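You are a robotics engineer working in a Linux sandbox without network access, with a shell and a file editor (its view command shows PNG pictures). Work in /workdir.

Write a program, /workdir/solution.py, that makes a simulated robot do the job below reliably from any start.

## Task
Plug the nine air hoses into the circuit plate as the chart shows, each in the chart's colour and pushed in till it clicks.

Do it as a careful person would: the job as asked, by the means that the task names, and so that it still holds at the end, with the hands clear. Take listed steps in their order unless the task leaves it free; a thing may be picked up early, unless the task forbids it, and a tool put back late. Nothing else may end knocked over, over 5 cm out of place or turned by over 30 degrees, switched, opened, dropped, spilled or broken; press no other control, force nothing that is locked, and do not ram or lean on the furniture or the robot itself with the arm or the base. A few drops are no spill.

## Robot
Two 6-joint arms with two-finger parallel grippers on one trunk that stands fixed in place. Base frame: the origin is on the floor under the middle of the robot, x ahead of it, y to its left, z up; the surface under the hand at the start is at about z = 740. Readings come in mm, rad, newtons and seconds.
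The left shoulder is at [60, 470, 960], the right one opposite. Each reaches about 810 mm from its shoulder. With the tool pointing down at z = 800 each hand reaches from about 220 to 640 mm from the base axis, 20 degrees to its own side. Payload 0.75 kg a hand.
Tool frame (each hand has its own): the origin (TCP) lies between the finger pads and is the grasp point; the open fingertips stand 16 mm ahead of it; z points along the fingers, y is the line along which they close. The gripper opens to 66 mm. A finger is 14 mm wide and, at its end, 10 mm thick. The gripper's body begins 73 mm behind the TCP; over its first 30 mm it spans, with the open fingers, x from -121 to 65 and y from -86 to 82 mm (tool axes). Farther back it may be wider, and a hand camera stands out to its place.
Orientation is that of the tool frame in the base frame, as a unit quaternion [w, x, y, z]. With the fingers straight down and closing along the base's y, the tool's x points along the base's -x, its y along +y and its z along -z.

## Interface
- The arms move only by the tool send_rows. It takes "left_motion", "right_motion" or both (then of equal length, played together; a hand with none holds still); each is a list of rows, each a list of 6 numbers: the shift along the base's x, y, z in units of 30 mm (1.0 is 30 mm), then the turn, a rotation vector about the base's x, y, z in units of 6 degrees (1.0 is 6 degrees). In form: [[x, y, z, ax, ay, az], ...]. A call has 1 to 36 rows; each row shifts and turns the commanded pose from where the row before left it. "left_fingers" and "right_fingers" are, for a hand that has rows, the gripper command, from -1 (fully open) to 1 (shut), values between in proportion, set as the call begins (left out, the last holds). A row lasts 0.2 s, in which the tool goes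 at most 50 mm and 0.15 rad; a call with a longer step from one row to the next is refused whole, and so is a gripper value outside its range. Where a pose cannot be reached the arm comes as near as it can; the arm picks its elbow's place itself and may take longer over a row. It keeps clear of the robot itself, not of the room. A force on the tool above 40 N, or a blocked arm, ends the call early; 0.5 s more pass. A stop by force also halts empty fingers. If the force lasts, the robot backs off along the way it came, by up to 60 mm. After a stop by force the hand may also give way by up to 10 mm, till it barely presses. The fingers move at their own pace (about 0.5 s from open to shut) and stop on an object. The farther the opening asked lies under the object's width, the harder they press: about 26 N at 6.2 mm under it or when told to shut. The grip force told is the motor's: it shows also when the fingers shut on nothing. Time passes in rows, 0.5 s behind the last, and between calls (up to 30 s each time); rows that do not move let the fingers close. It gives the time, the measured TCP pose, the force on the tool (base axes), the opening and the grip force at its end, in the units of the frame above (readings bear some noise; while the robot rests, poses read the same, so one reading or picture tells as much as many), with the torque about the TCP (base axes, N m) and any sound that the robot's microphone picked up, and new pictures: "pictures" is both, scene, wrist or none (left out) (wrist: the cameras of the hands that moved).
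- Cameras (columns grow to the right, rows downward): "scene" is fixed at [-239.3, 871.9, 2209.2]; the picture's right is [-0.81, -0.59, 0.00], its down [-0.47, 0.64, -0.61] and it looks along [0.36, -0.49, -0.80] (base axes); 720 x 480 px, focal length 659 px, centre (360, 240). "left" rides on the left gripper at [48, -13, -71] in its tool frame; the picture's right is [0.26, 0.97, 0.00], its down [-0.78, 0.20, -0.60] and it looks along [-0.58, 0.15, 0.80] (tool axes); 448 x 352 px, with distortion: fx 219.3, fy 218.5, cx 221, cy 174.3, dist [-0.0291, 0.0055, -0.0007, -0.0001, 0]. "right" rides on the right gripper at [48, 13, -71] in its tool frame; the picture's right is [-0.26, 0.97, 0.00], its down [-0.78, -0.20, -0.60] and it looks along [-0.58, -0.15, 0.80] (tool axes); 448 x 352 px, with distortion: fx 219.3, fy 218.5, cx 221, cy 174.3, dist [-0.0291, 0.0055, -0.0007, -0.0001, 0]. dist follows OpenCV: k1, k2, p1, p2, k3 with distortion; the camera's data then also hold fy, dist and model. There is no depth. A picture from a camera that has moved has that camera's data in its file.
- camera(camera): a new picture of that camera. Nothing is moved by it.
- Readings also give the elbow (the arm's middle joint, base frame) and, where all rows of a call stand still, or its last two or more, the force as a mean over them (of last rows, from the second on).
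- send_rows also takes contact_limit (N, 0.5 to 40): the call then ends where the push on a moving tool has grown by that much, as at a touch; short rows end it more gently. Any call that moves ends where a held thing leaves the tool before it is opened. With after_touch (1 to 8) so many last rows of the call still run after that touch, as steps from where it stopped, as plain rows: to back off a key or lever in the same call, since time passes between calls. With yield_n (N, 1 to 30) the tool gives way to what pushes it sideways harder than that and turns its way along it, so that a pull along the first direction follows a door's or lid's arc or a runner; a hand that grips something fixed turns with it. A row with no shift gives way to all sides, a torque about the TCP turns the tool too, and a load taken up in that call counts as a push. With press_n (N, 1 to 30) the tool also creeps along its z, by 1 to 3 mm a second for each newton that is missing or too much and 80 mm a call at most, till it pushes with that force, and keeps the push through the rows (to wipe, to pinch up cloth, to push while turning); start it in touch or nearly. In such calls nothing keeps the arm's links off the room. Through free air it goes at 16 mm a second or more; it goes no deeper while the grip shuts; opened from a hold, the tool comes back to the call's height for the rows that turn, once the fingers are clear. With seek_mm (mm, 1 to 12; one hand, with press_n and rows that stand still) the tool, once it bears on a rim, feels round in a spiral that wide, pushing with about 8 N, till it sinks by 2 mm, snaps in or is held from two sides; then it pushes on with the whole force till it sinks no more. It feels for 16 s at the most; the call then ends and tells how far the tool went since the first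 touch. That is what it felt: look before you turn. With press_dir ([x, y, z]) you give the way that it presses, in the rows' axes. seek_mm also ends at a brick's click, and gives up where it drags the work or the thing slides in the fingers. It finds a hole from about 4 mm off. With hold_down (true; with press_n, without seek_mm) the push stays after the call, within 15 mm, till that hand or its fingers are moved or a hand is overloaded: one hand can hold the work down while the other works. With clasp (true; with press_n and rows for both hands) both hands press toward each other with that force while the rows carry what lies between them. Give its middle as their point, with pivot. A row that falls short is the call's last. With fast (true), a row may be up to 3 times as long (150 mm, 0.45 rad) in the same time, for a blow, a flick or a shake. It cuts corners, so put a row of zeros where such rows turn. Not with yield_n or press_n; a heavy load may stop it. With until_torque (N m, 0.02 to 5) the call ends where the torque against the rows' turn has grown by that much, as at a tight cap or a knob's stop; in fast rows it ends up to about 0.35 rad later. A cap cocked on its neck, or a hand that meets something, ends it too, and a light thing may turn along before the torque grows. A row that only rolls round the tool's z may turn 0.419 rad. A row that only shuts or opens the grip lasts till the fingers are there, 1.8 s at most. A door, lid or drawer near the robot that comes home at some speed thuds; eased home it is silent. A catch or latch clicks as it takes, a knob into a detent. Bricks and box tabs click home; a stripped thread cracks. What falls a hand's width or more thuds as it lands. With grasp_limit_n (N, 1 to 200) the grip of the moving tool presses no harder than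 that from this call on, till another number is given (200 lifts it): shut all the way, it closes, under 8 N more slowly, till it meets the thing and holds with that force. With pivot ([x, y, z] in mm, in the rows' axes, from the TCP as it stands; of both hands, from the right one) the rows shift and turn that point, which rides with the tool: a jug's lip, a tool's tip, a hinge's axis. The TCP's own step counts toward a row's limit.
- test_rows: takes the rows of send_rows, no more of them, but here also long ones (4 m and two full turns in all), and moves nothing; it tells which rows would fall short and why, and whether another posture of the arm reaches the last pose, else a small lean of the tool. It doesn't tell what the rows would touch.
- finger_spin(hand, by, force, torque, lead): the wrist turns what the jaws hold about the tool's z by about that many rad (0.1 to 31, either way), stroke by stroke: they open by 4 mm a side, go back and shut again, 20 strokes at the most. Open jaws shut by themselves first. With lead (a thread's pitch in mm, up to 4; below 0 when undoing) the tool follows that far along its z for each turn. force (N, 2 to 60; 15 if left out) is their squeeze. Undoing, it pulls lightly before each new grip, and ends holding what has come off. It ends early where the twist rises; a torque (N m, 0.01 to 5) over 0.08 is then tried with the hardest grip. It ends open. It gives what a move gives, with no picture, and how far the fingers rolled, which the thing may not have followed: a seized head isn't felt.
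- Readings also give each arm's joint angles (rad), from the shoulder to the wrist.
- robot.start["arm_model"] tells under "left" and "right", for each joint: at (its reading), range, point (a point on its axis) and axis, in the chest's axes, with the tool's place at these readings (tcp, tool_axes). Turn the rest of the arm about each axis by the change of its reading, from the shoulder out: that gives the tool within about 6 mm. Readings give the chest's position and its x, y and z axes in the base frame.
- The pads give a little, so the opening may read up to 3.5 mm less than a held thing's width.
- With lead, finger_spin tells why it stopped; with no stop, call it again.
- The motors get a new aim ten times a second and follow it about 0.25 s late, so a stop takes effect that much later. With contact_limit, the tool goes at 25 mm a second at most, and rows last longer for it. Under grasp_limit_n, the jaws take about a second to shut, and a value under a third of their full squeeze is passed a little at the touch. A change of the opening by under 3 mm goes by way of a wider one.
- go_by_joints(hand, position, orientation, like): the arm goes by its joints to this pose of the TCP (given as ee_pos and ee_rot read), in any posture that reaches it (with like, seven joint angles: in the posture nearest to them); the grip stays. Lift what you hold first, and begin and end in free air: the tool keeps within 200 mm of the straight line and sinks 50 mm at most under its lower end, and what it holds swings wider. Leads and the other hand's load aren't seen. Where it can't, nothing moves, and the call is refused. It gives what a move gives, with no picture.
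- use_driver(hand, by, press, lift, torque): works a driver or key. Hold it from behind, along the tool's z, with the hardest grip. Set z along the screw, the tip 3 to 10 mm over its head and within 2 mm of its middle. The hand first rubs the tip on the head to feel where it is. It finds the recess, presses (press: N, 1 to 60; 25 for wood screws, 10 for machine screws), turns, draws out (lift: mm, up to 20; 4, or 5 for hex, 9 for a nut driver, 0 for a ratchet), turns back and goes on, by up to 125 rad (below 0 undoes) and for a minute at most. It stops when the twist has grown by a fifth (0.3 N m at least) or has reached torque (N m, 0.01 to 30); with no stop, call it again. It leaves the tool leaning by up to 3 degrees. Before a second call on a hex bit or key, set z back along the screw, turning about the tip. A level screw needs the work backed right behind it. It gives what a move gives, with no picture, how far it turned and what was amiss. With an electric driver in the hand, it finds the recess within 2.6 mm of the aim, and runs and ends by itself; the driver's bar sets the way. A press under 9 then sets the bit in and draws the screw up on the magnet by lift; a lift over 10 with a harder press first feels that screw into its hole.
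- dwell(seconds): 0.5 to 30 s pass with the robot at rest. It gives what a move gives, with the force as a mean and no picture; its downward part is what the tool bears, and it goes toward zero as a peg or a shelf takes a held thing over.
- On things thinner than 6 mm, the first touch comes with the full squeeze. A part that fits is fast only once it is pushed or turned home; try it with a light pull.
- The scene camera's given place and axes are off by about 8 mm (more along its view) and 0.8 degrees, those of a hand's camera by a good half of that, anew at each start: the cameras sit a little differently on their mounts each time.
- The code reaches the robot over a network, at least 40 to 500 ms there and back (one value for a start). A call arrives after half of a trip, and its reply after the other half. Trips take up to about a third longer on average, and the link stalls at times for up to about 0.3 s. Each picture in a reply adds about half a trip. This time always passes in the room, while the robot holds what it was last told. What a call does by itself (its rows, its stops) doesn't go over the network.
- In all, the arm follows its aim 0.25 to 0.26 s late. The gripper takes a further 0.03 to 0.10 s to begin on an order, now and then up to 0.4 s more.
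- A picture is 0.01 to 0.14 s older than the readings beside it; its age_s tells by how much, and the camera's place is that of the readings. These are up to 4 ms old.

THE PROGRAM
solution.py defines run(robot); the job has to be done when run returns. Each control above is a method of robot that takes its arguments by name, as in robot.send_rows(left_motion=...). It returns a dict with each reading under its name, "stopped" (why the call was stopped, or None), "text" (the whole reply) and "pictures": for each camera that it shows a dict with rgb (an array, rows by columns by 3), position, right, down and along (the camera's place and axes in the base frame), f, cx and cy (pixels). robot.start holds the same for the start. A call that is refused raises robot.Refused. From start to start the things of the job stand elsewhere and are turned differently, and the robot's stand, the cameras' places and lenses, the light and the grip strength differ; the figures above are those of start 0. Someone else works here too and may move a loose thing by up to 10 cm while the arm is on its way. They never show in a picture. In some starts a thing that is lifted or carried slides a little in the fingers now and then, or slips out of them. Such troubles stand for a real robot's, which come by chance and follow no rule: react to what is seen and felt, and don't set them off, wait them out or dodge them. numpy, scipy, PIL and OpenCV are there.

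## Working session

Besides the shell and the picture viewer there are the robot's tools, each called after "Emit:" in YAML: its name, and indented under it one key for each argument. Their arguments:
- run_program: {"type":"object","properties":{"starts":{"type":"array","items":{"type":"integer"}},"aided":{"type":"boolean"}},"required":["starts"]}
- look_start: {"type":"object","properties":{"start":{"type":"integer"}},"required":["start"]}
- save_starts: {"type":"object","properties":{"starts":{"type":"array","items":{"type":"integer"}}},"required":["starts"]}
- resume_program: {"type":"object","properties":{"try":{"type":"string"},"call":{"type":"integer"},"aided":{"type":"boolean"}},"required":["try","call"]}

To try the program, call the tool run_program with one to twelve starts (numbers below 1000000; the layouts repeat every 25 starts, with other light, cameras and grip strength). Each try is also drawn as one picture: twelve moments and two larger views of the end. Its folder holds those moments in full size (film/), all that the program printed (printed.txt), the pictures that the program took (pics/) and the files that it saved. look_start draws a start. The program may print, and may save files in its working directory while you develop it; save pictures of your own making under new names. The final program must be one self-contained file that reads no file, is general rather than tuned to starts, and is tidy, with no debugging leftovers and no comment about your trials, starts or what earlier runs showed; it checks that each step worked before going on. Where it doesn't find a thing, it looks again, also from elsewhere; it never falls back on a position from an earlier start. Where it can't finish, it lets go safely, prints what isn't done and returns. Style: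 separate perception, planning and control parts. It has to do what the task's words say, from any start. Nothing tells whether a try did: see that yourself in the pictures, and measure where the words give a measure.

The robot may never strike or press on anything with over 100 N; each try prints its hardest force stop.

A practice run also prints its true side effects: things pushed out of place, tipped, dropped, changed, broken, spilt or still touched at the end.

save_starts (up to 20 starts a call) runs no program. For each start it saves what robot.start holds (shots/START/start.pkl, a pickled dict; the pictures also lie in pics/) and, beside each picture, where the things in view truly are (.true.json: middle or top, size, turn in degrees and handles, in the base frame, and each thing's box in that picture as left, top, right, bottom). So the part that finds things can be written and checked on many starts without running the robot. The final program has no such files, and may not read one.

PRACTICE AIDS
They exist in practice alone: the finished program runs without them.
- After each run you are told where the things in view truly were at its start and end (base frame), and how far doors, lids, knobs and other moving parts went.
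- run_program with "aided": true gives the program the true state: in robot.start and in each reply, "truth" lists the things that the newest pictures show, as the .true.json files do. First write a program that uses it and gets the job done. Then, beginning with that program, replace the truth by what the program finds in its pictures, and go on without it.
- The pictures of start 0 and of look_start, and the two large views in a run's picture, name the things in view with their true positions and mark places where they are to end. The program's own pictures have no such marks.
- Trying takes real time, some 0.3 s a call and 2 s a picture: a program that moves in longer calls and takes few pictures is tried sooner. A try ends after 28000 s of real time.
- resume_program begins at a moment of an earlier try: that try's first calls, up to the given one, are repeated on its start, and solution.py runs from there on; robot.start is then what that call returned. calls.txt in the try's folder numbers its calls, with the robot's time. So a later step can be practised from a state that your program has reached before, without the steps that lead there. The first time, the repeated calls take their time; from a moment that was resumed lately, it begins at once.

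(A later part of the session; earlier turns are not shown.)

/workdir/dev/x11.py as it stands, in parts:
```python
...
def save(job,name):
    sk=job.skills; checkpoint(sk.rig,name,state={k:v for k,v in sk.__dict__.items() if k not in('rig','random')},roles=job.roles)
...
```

View /workdir/v/end_041_178.png

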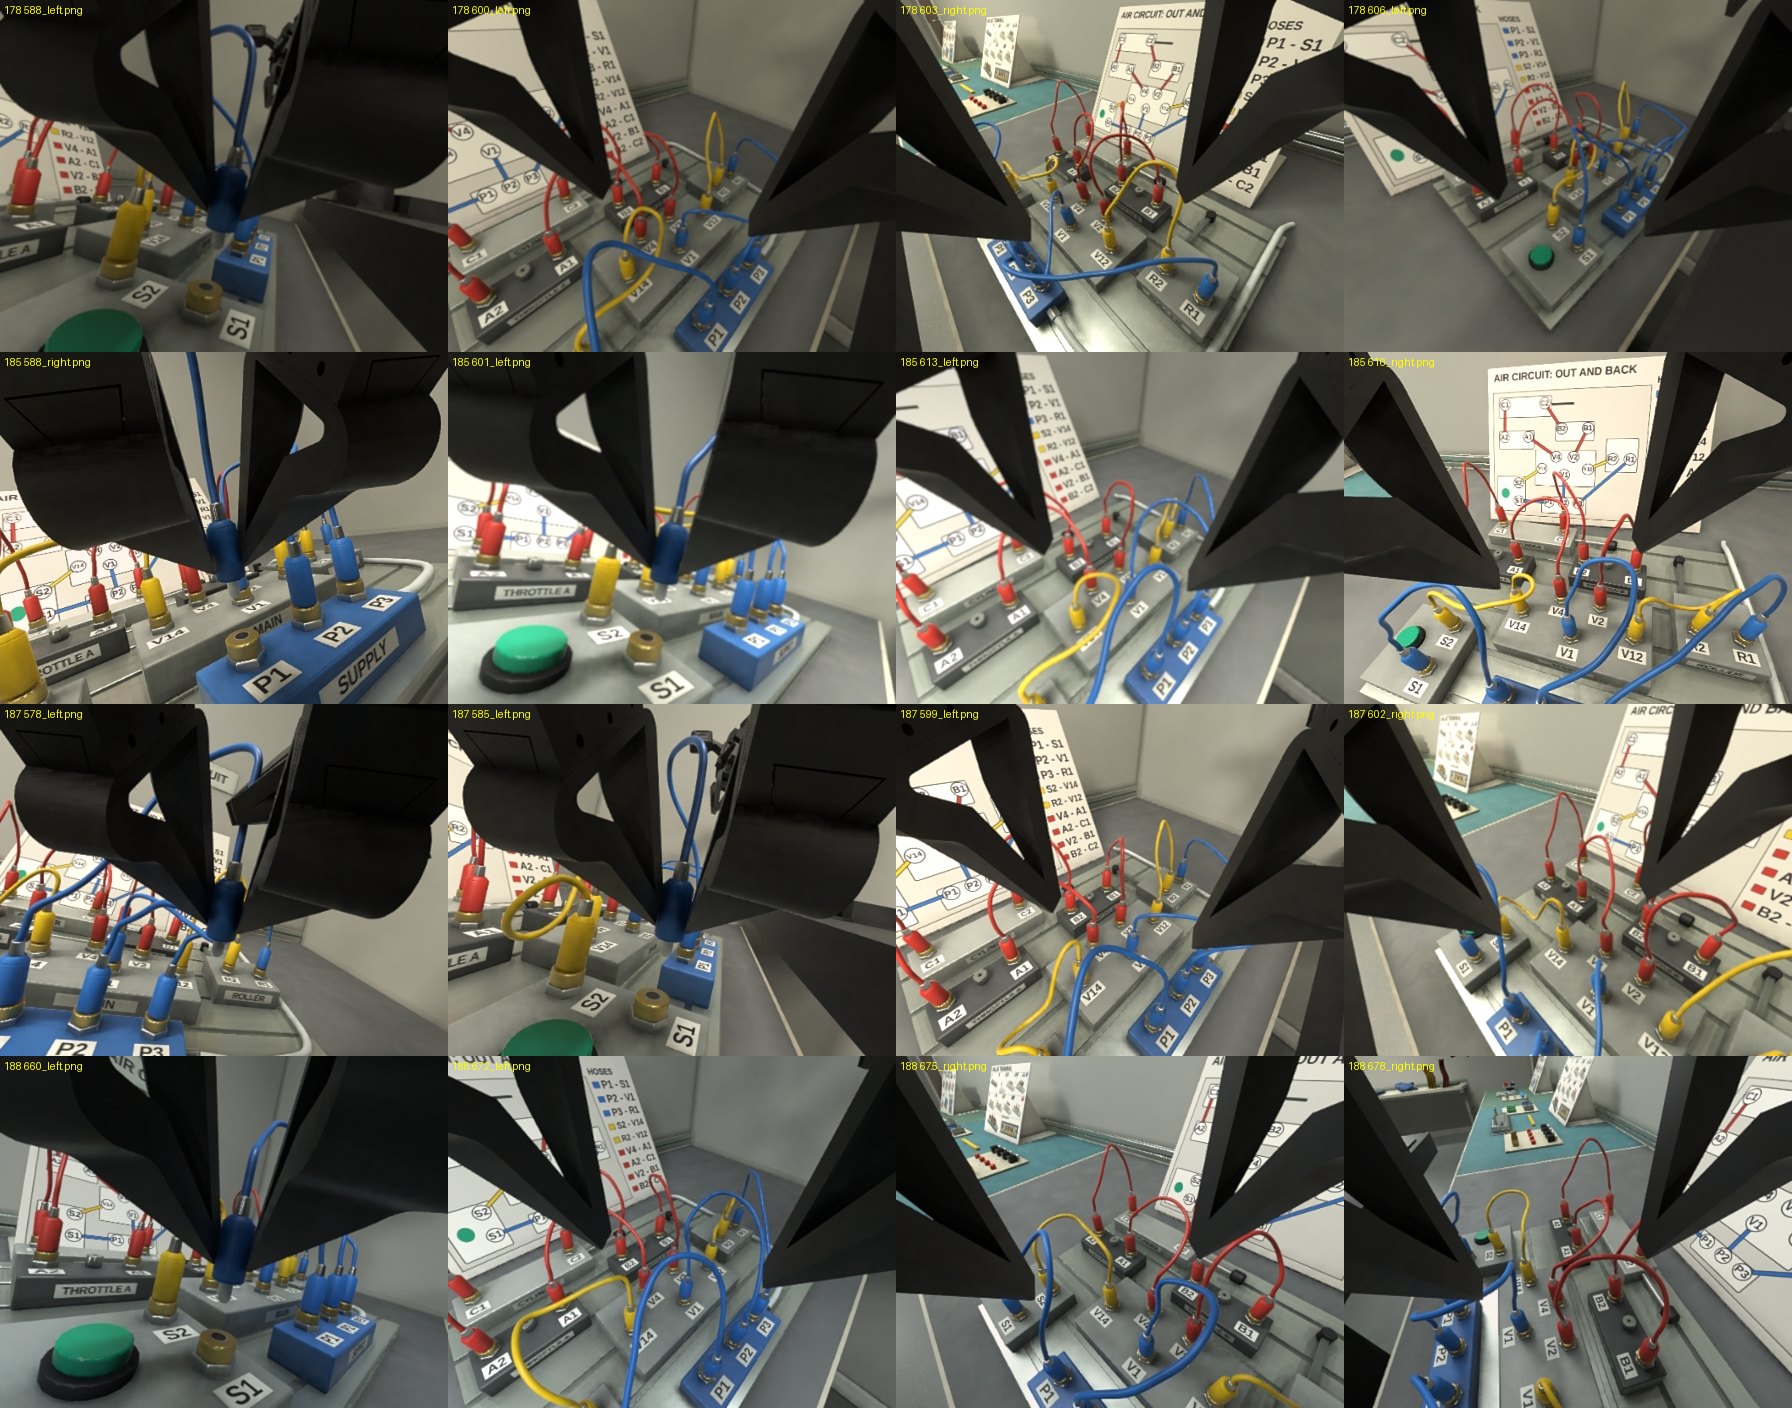

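View /workdir/v/end_041_190.png

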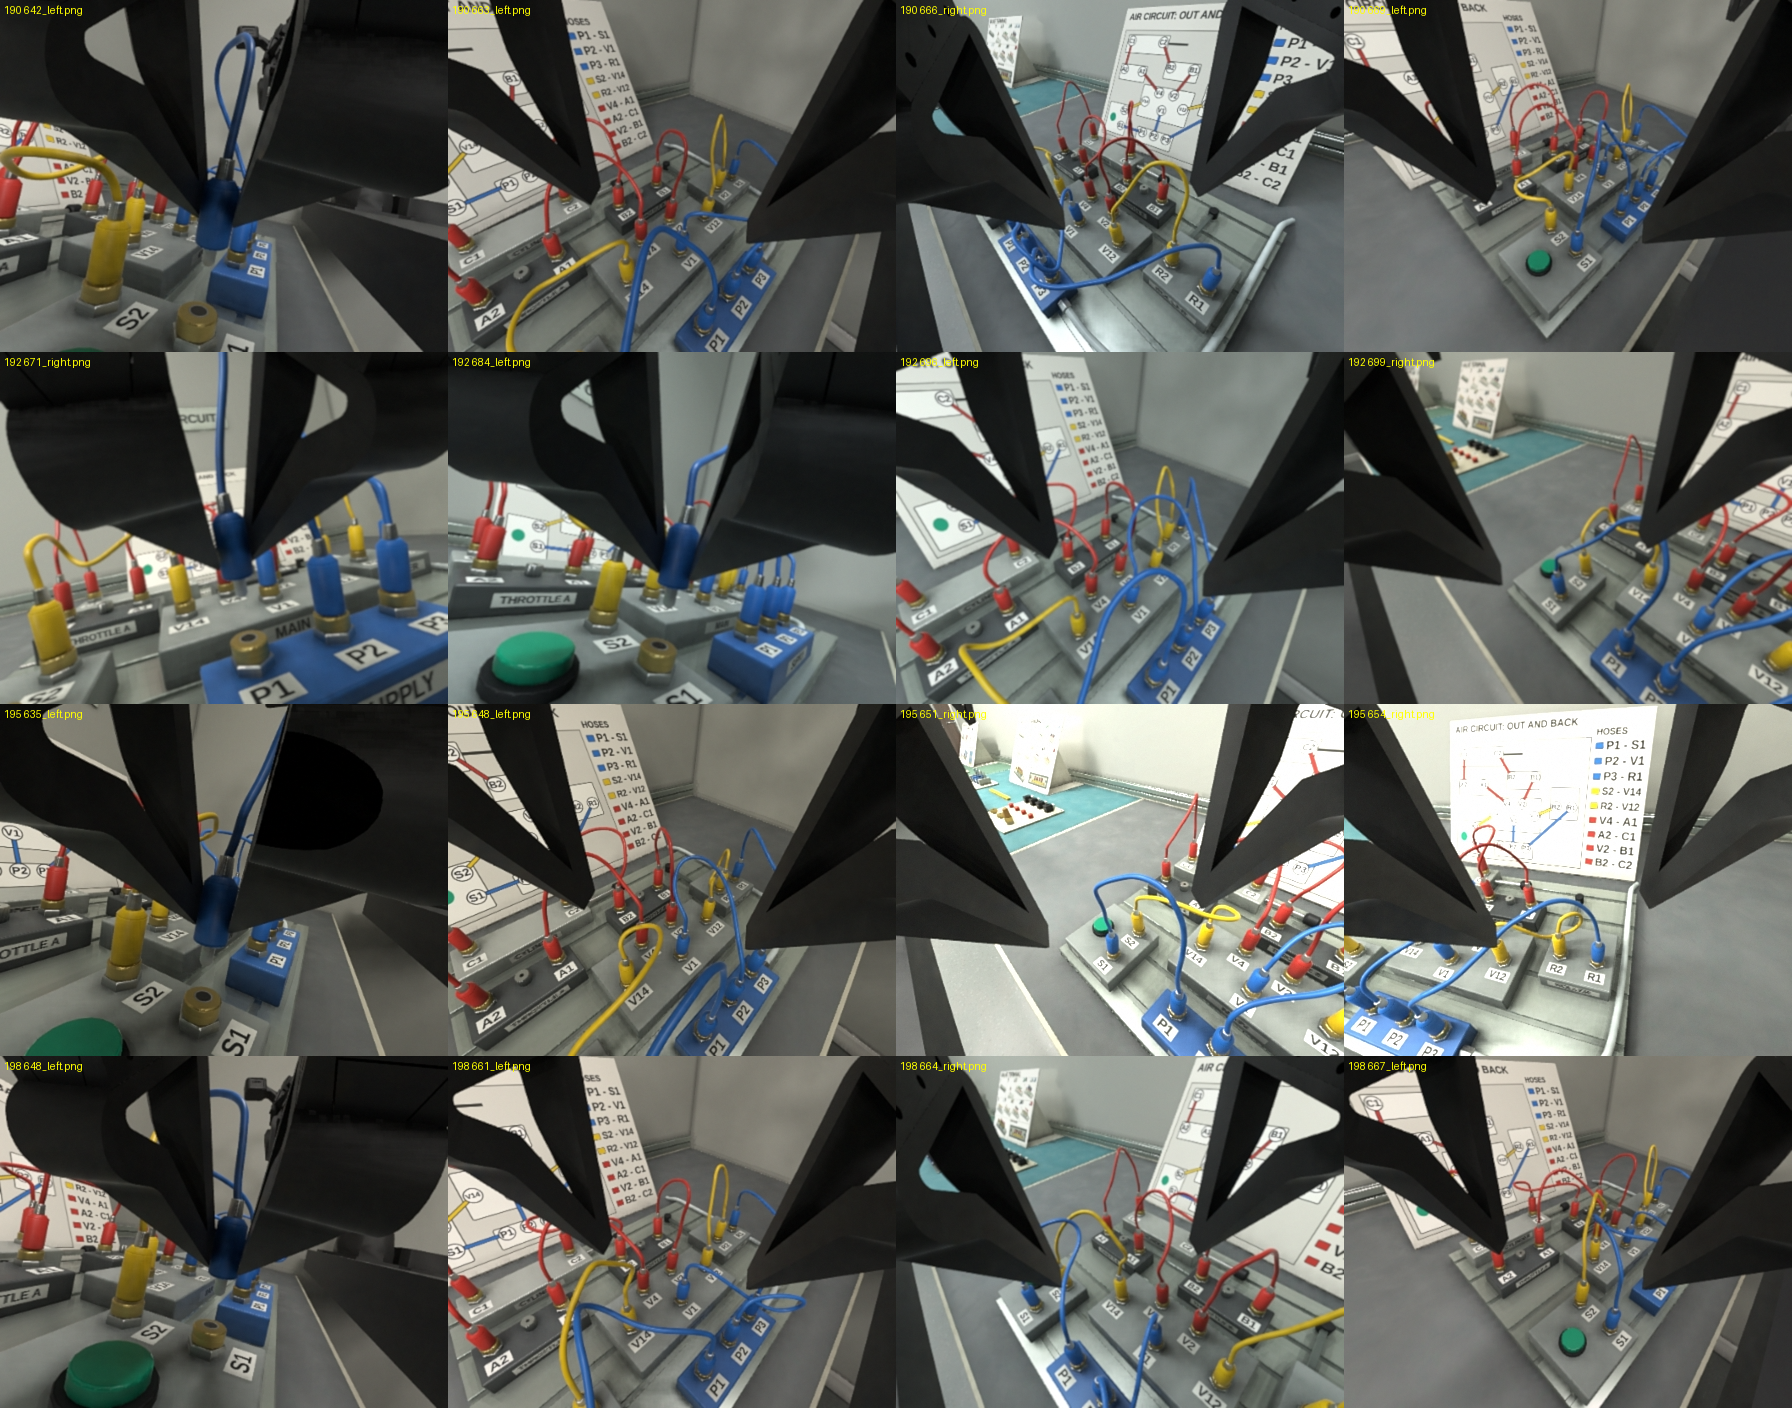

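View /workdir/v/end_041_199.png

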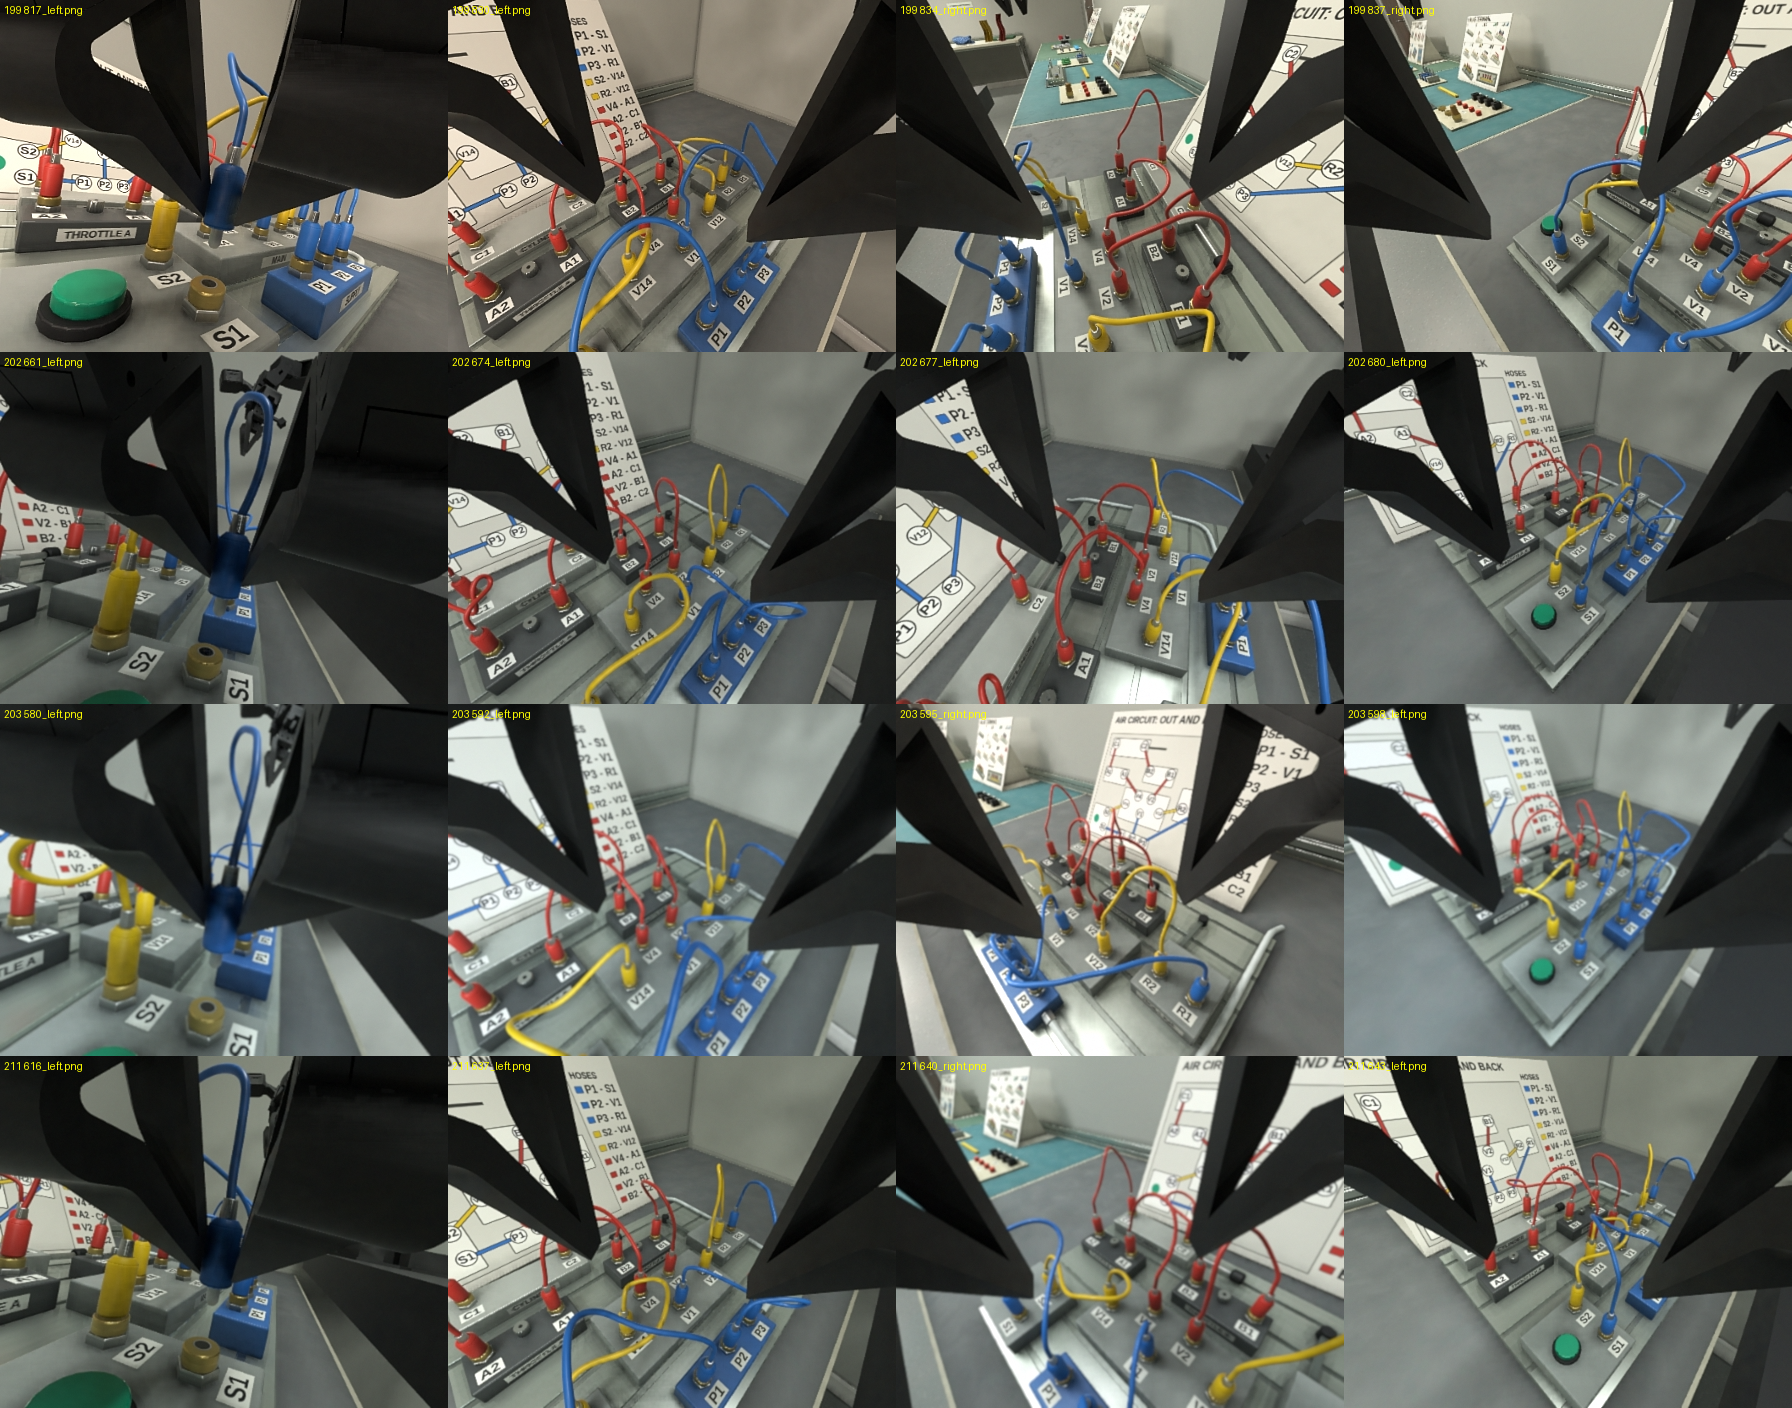

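View /workdir/v/all_041_start198.png

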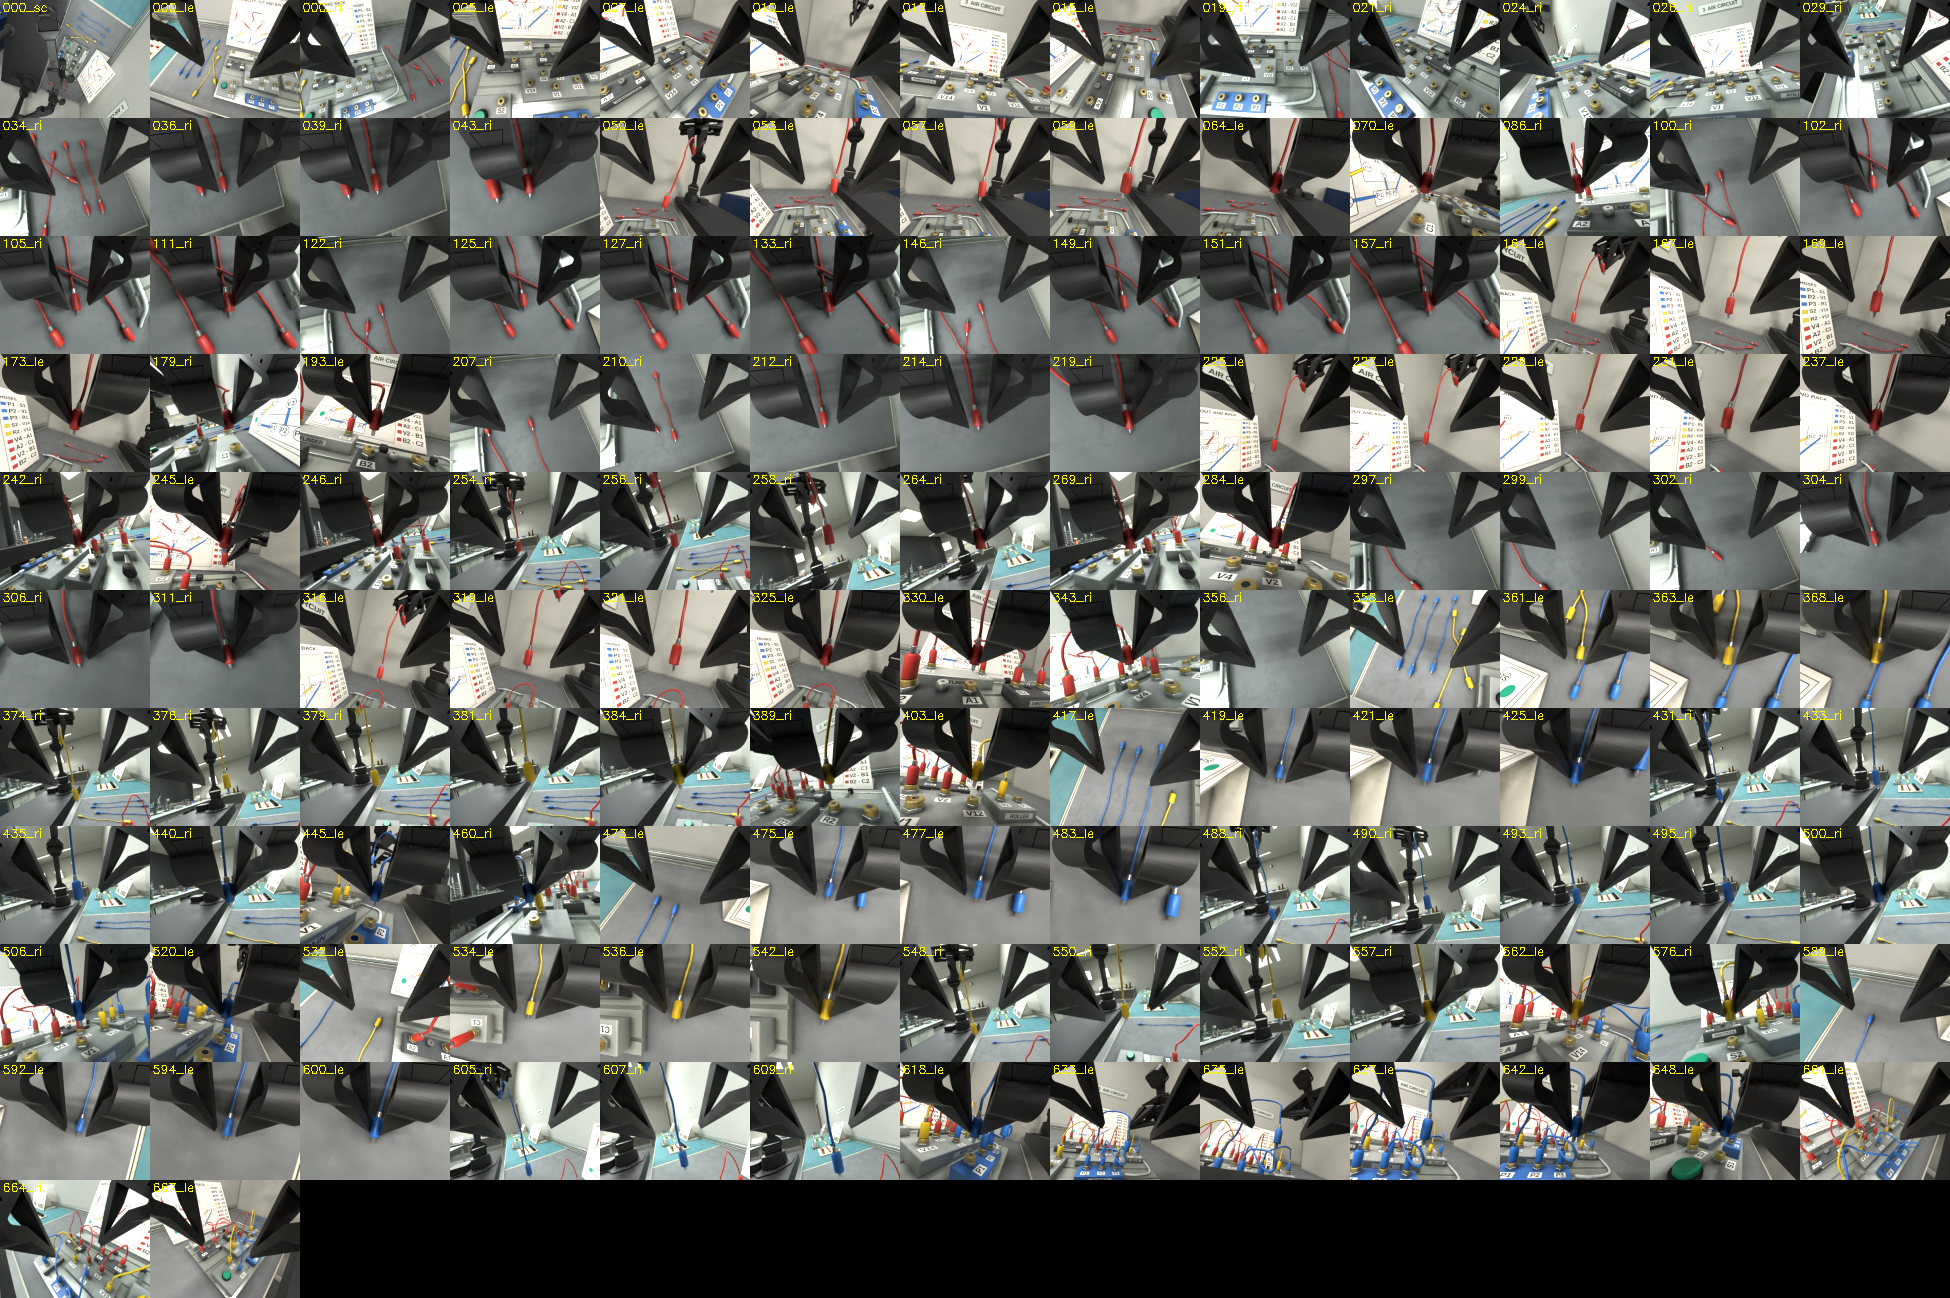

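```bash
cd /workdir; d=$(ls -d */041_start198 2>/dev/null | head -1); echo $d; base=$(dirname $d); for s in 198 199 192 190; do echo "== $s"; cat $base/041_start$s/printed.txt | cut -c1-220; done; echo; grep -n -i -E "left the tool|thud|force" $base/041_start198/calls.txt | cut -c1-260 | head; echo; grep -n -i -E "left the tool|thud|force" $base/041_start199/calls.txt | cut -c1-260 | head; ls $base/041_start198; head -5 $base/041_start198/calls.txt
```

```text
runs/041_start198
== 198
Setback: a move has failed: stopped in row 8 (right hand): the held thing left the tool; the commanded pose is now the measured one
Setback: a move has failed: stopped in row 1 (right hand): the held thing left the tool; the commanded pose is now the measured one
Setback: the plug has shifted in the fingers
All nine hoses are plugged in.
== 199
Setback: a move has failed: the way is out of reach
Setback: something is in the way of the fingers
Setback: something is in the way of the fingers
All nine hoses are plugged in.
== 192
Setback: the plug has shifted in the fingers
Setback: the plug is not where it was
Setback: the plug is not where it was
All nine hoses are plugged in.
== 190
Setback: the plug has shifted in the fingers
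All nine hoses are plugged in.


calls.txt
film
film.png
pics
printed.txt
solution.py
1 1.7 s go_by_joints
2 3.1 s go_by_joints
3 6.5 s send_rows
4 6.7 s camera
5 10.1 s send_rows
```

```bash
cd /workdir; python3 - <<'E'
from PIL import Image, ImageDraw
import glob
ids=[100,105,111,122,127,133,146,157]
W,H=448,352
im=Image.new('RGB',(W*4,H*2))
for k,i in enumerate(ids):
    f=glob.glob(f'runs/041_start198/pics/{i:03d}_right.png')[0]
    p=Image.open(f).convert('RGB'); ImageDraw.Draw(p).text((4,4),str(i),fill=(255,255,0))
    im.paste(p,((k%4)*W,(k//4)*H))
im.save('v/slip_198.png')
E
sed -n 108,124p runs/041_start198/calls.txt | tr '\n' ';'; echo; sed -n 131,147p runs/041_start198/calls.txt | tr '\n' ';'; echo
cmp solution.py runs/041_start198/solution.py && echo "solution.py is the tried one"
wc -l solution.py; grep -n -E "^(import|from) " solution.py; grep -n -i -E "open\(|np\.load|imread|imwrite|pickle|truth|\.save\(|debug|TODO|start [0-9]" solution.py; grep -n "print(" solution.py; grep -n -E "^# " solution.py | head -60
```

```text
108 225.2 s camera;109 227.9 s send_rows;110 228.9 s send_rows;111 230.6 s dwell;112 232.1 s send_rows;113 234.1 s send_rows;114 236.0 s send_rows;115 244.1 s send_rows;116 245.1 s send_rows;117 246.1 s go_by_joints;118 248.8 s send_rows;119 249.0 s camera;120 257.3 s send_rows;121 257.5 s camera;122 260.1 s send_rows;123 260.3 s camera;124 262.3 s send_rows;
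131 278.4 s send_rows;132 283.1 s send_rows;133 288.1 s send_rows;134 292.1 s send_rows;135 292.2 s camera;136 295.5 s send_rows;137 295.7 s camera;138 297.8 s send_rows;139 298.1 s camera;140 299.8 s send_rows;141 300.9 s send_rows;142 302.6 s send_rows;143 302.8 s camera;144 305.1 s send_rows;145 314.2 s send_rows;146 316.5 s send_rows;147 318.2 s send_rows;
solution.py is the tried one
2516 solution.py
8:import itertools
9:from collections import Counter
10:from contextlib import contextmanager
11:from functools import cached_property, lru_cache
13:import cv2
14:import numpy as np
15:from scipy import ndimage
2393:            print(f'Not done: the {colour} hose from {ports[0]} to {ports[1]}.')
2395:            print('All nine hoses are plugged in.')
2409:            print(f'Setback: {trouble}')
17:# =============================================================================
18:# The job and its parts
19:# =============================================================================
21:# The chart: colour and the two ports of every hose, in an order that leaves the hands room.
26:# The mouths of the ports in the plate's own frame.
36:# Boxes in the plate's frame (x from and to, y from and to, top): one over the whole plate, and one for each part.
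52:# =============================================================================
53:# Geometry and kinematics
54:# =============================================================================
239:# =============================================================================
240:# Perception: pictures, ports and self-calibration
241:# =============================================================================
522:# =============================================================================
523:# Perception: plugs and hoses
524:# =============================================================================
526:# The barrel's outline as (place along the axis, radius); the pin is at the positive end.
880:# =============================================================================
881:# Planning: postures, obstacles and routes
882:# =============================================================================
1154:# =============================================================================
1155:# Planning: picking, handing over and plugging in
1156:# =============================================================================
1162:# The stages in which a hand comes up to a hanging plug: how far back it is along its fingers, and on the level.
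1579:# =============================================================================
1580:# Control: moving the arms and taking pictures
1581:# =============================================================================
1829:# =============================================================================
1830:# Control: the skills
1831:# =============================================================================
1833:# Views of the plate for the left hand (mirrored for the right): place from the plate's origin, azimuth and tilt.
1836:# Where to look for hoses on the table, from the plate's origin, for the left hand (mirrored for the right).
2362:# =============================================================================
2363:# Control: the job
2364:# =============================================================================
```

View /workdir/v/slip_198.png

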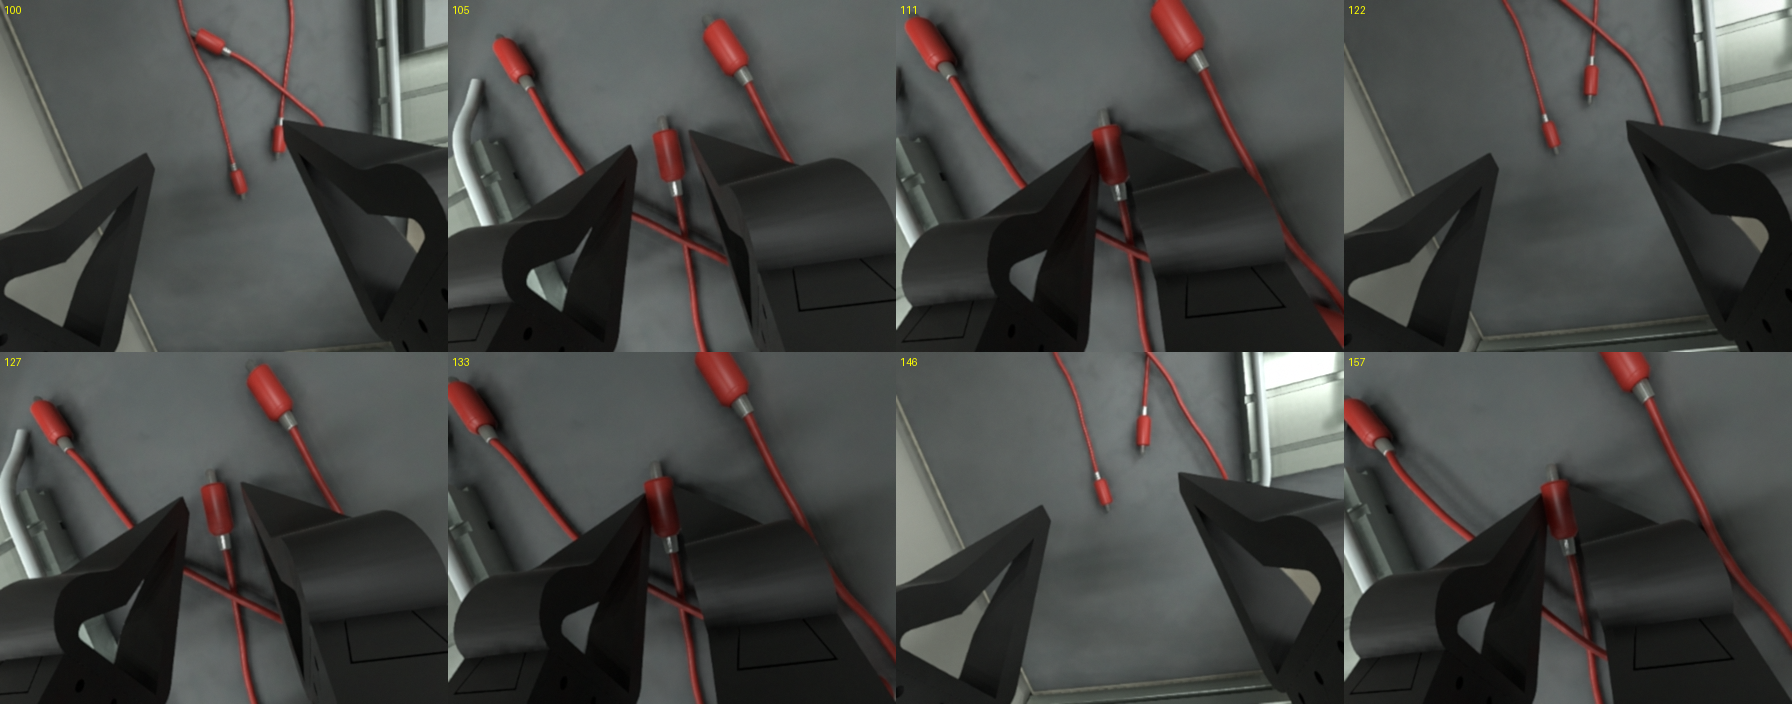

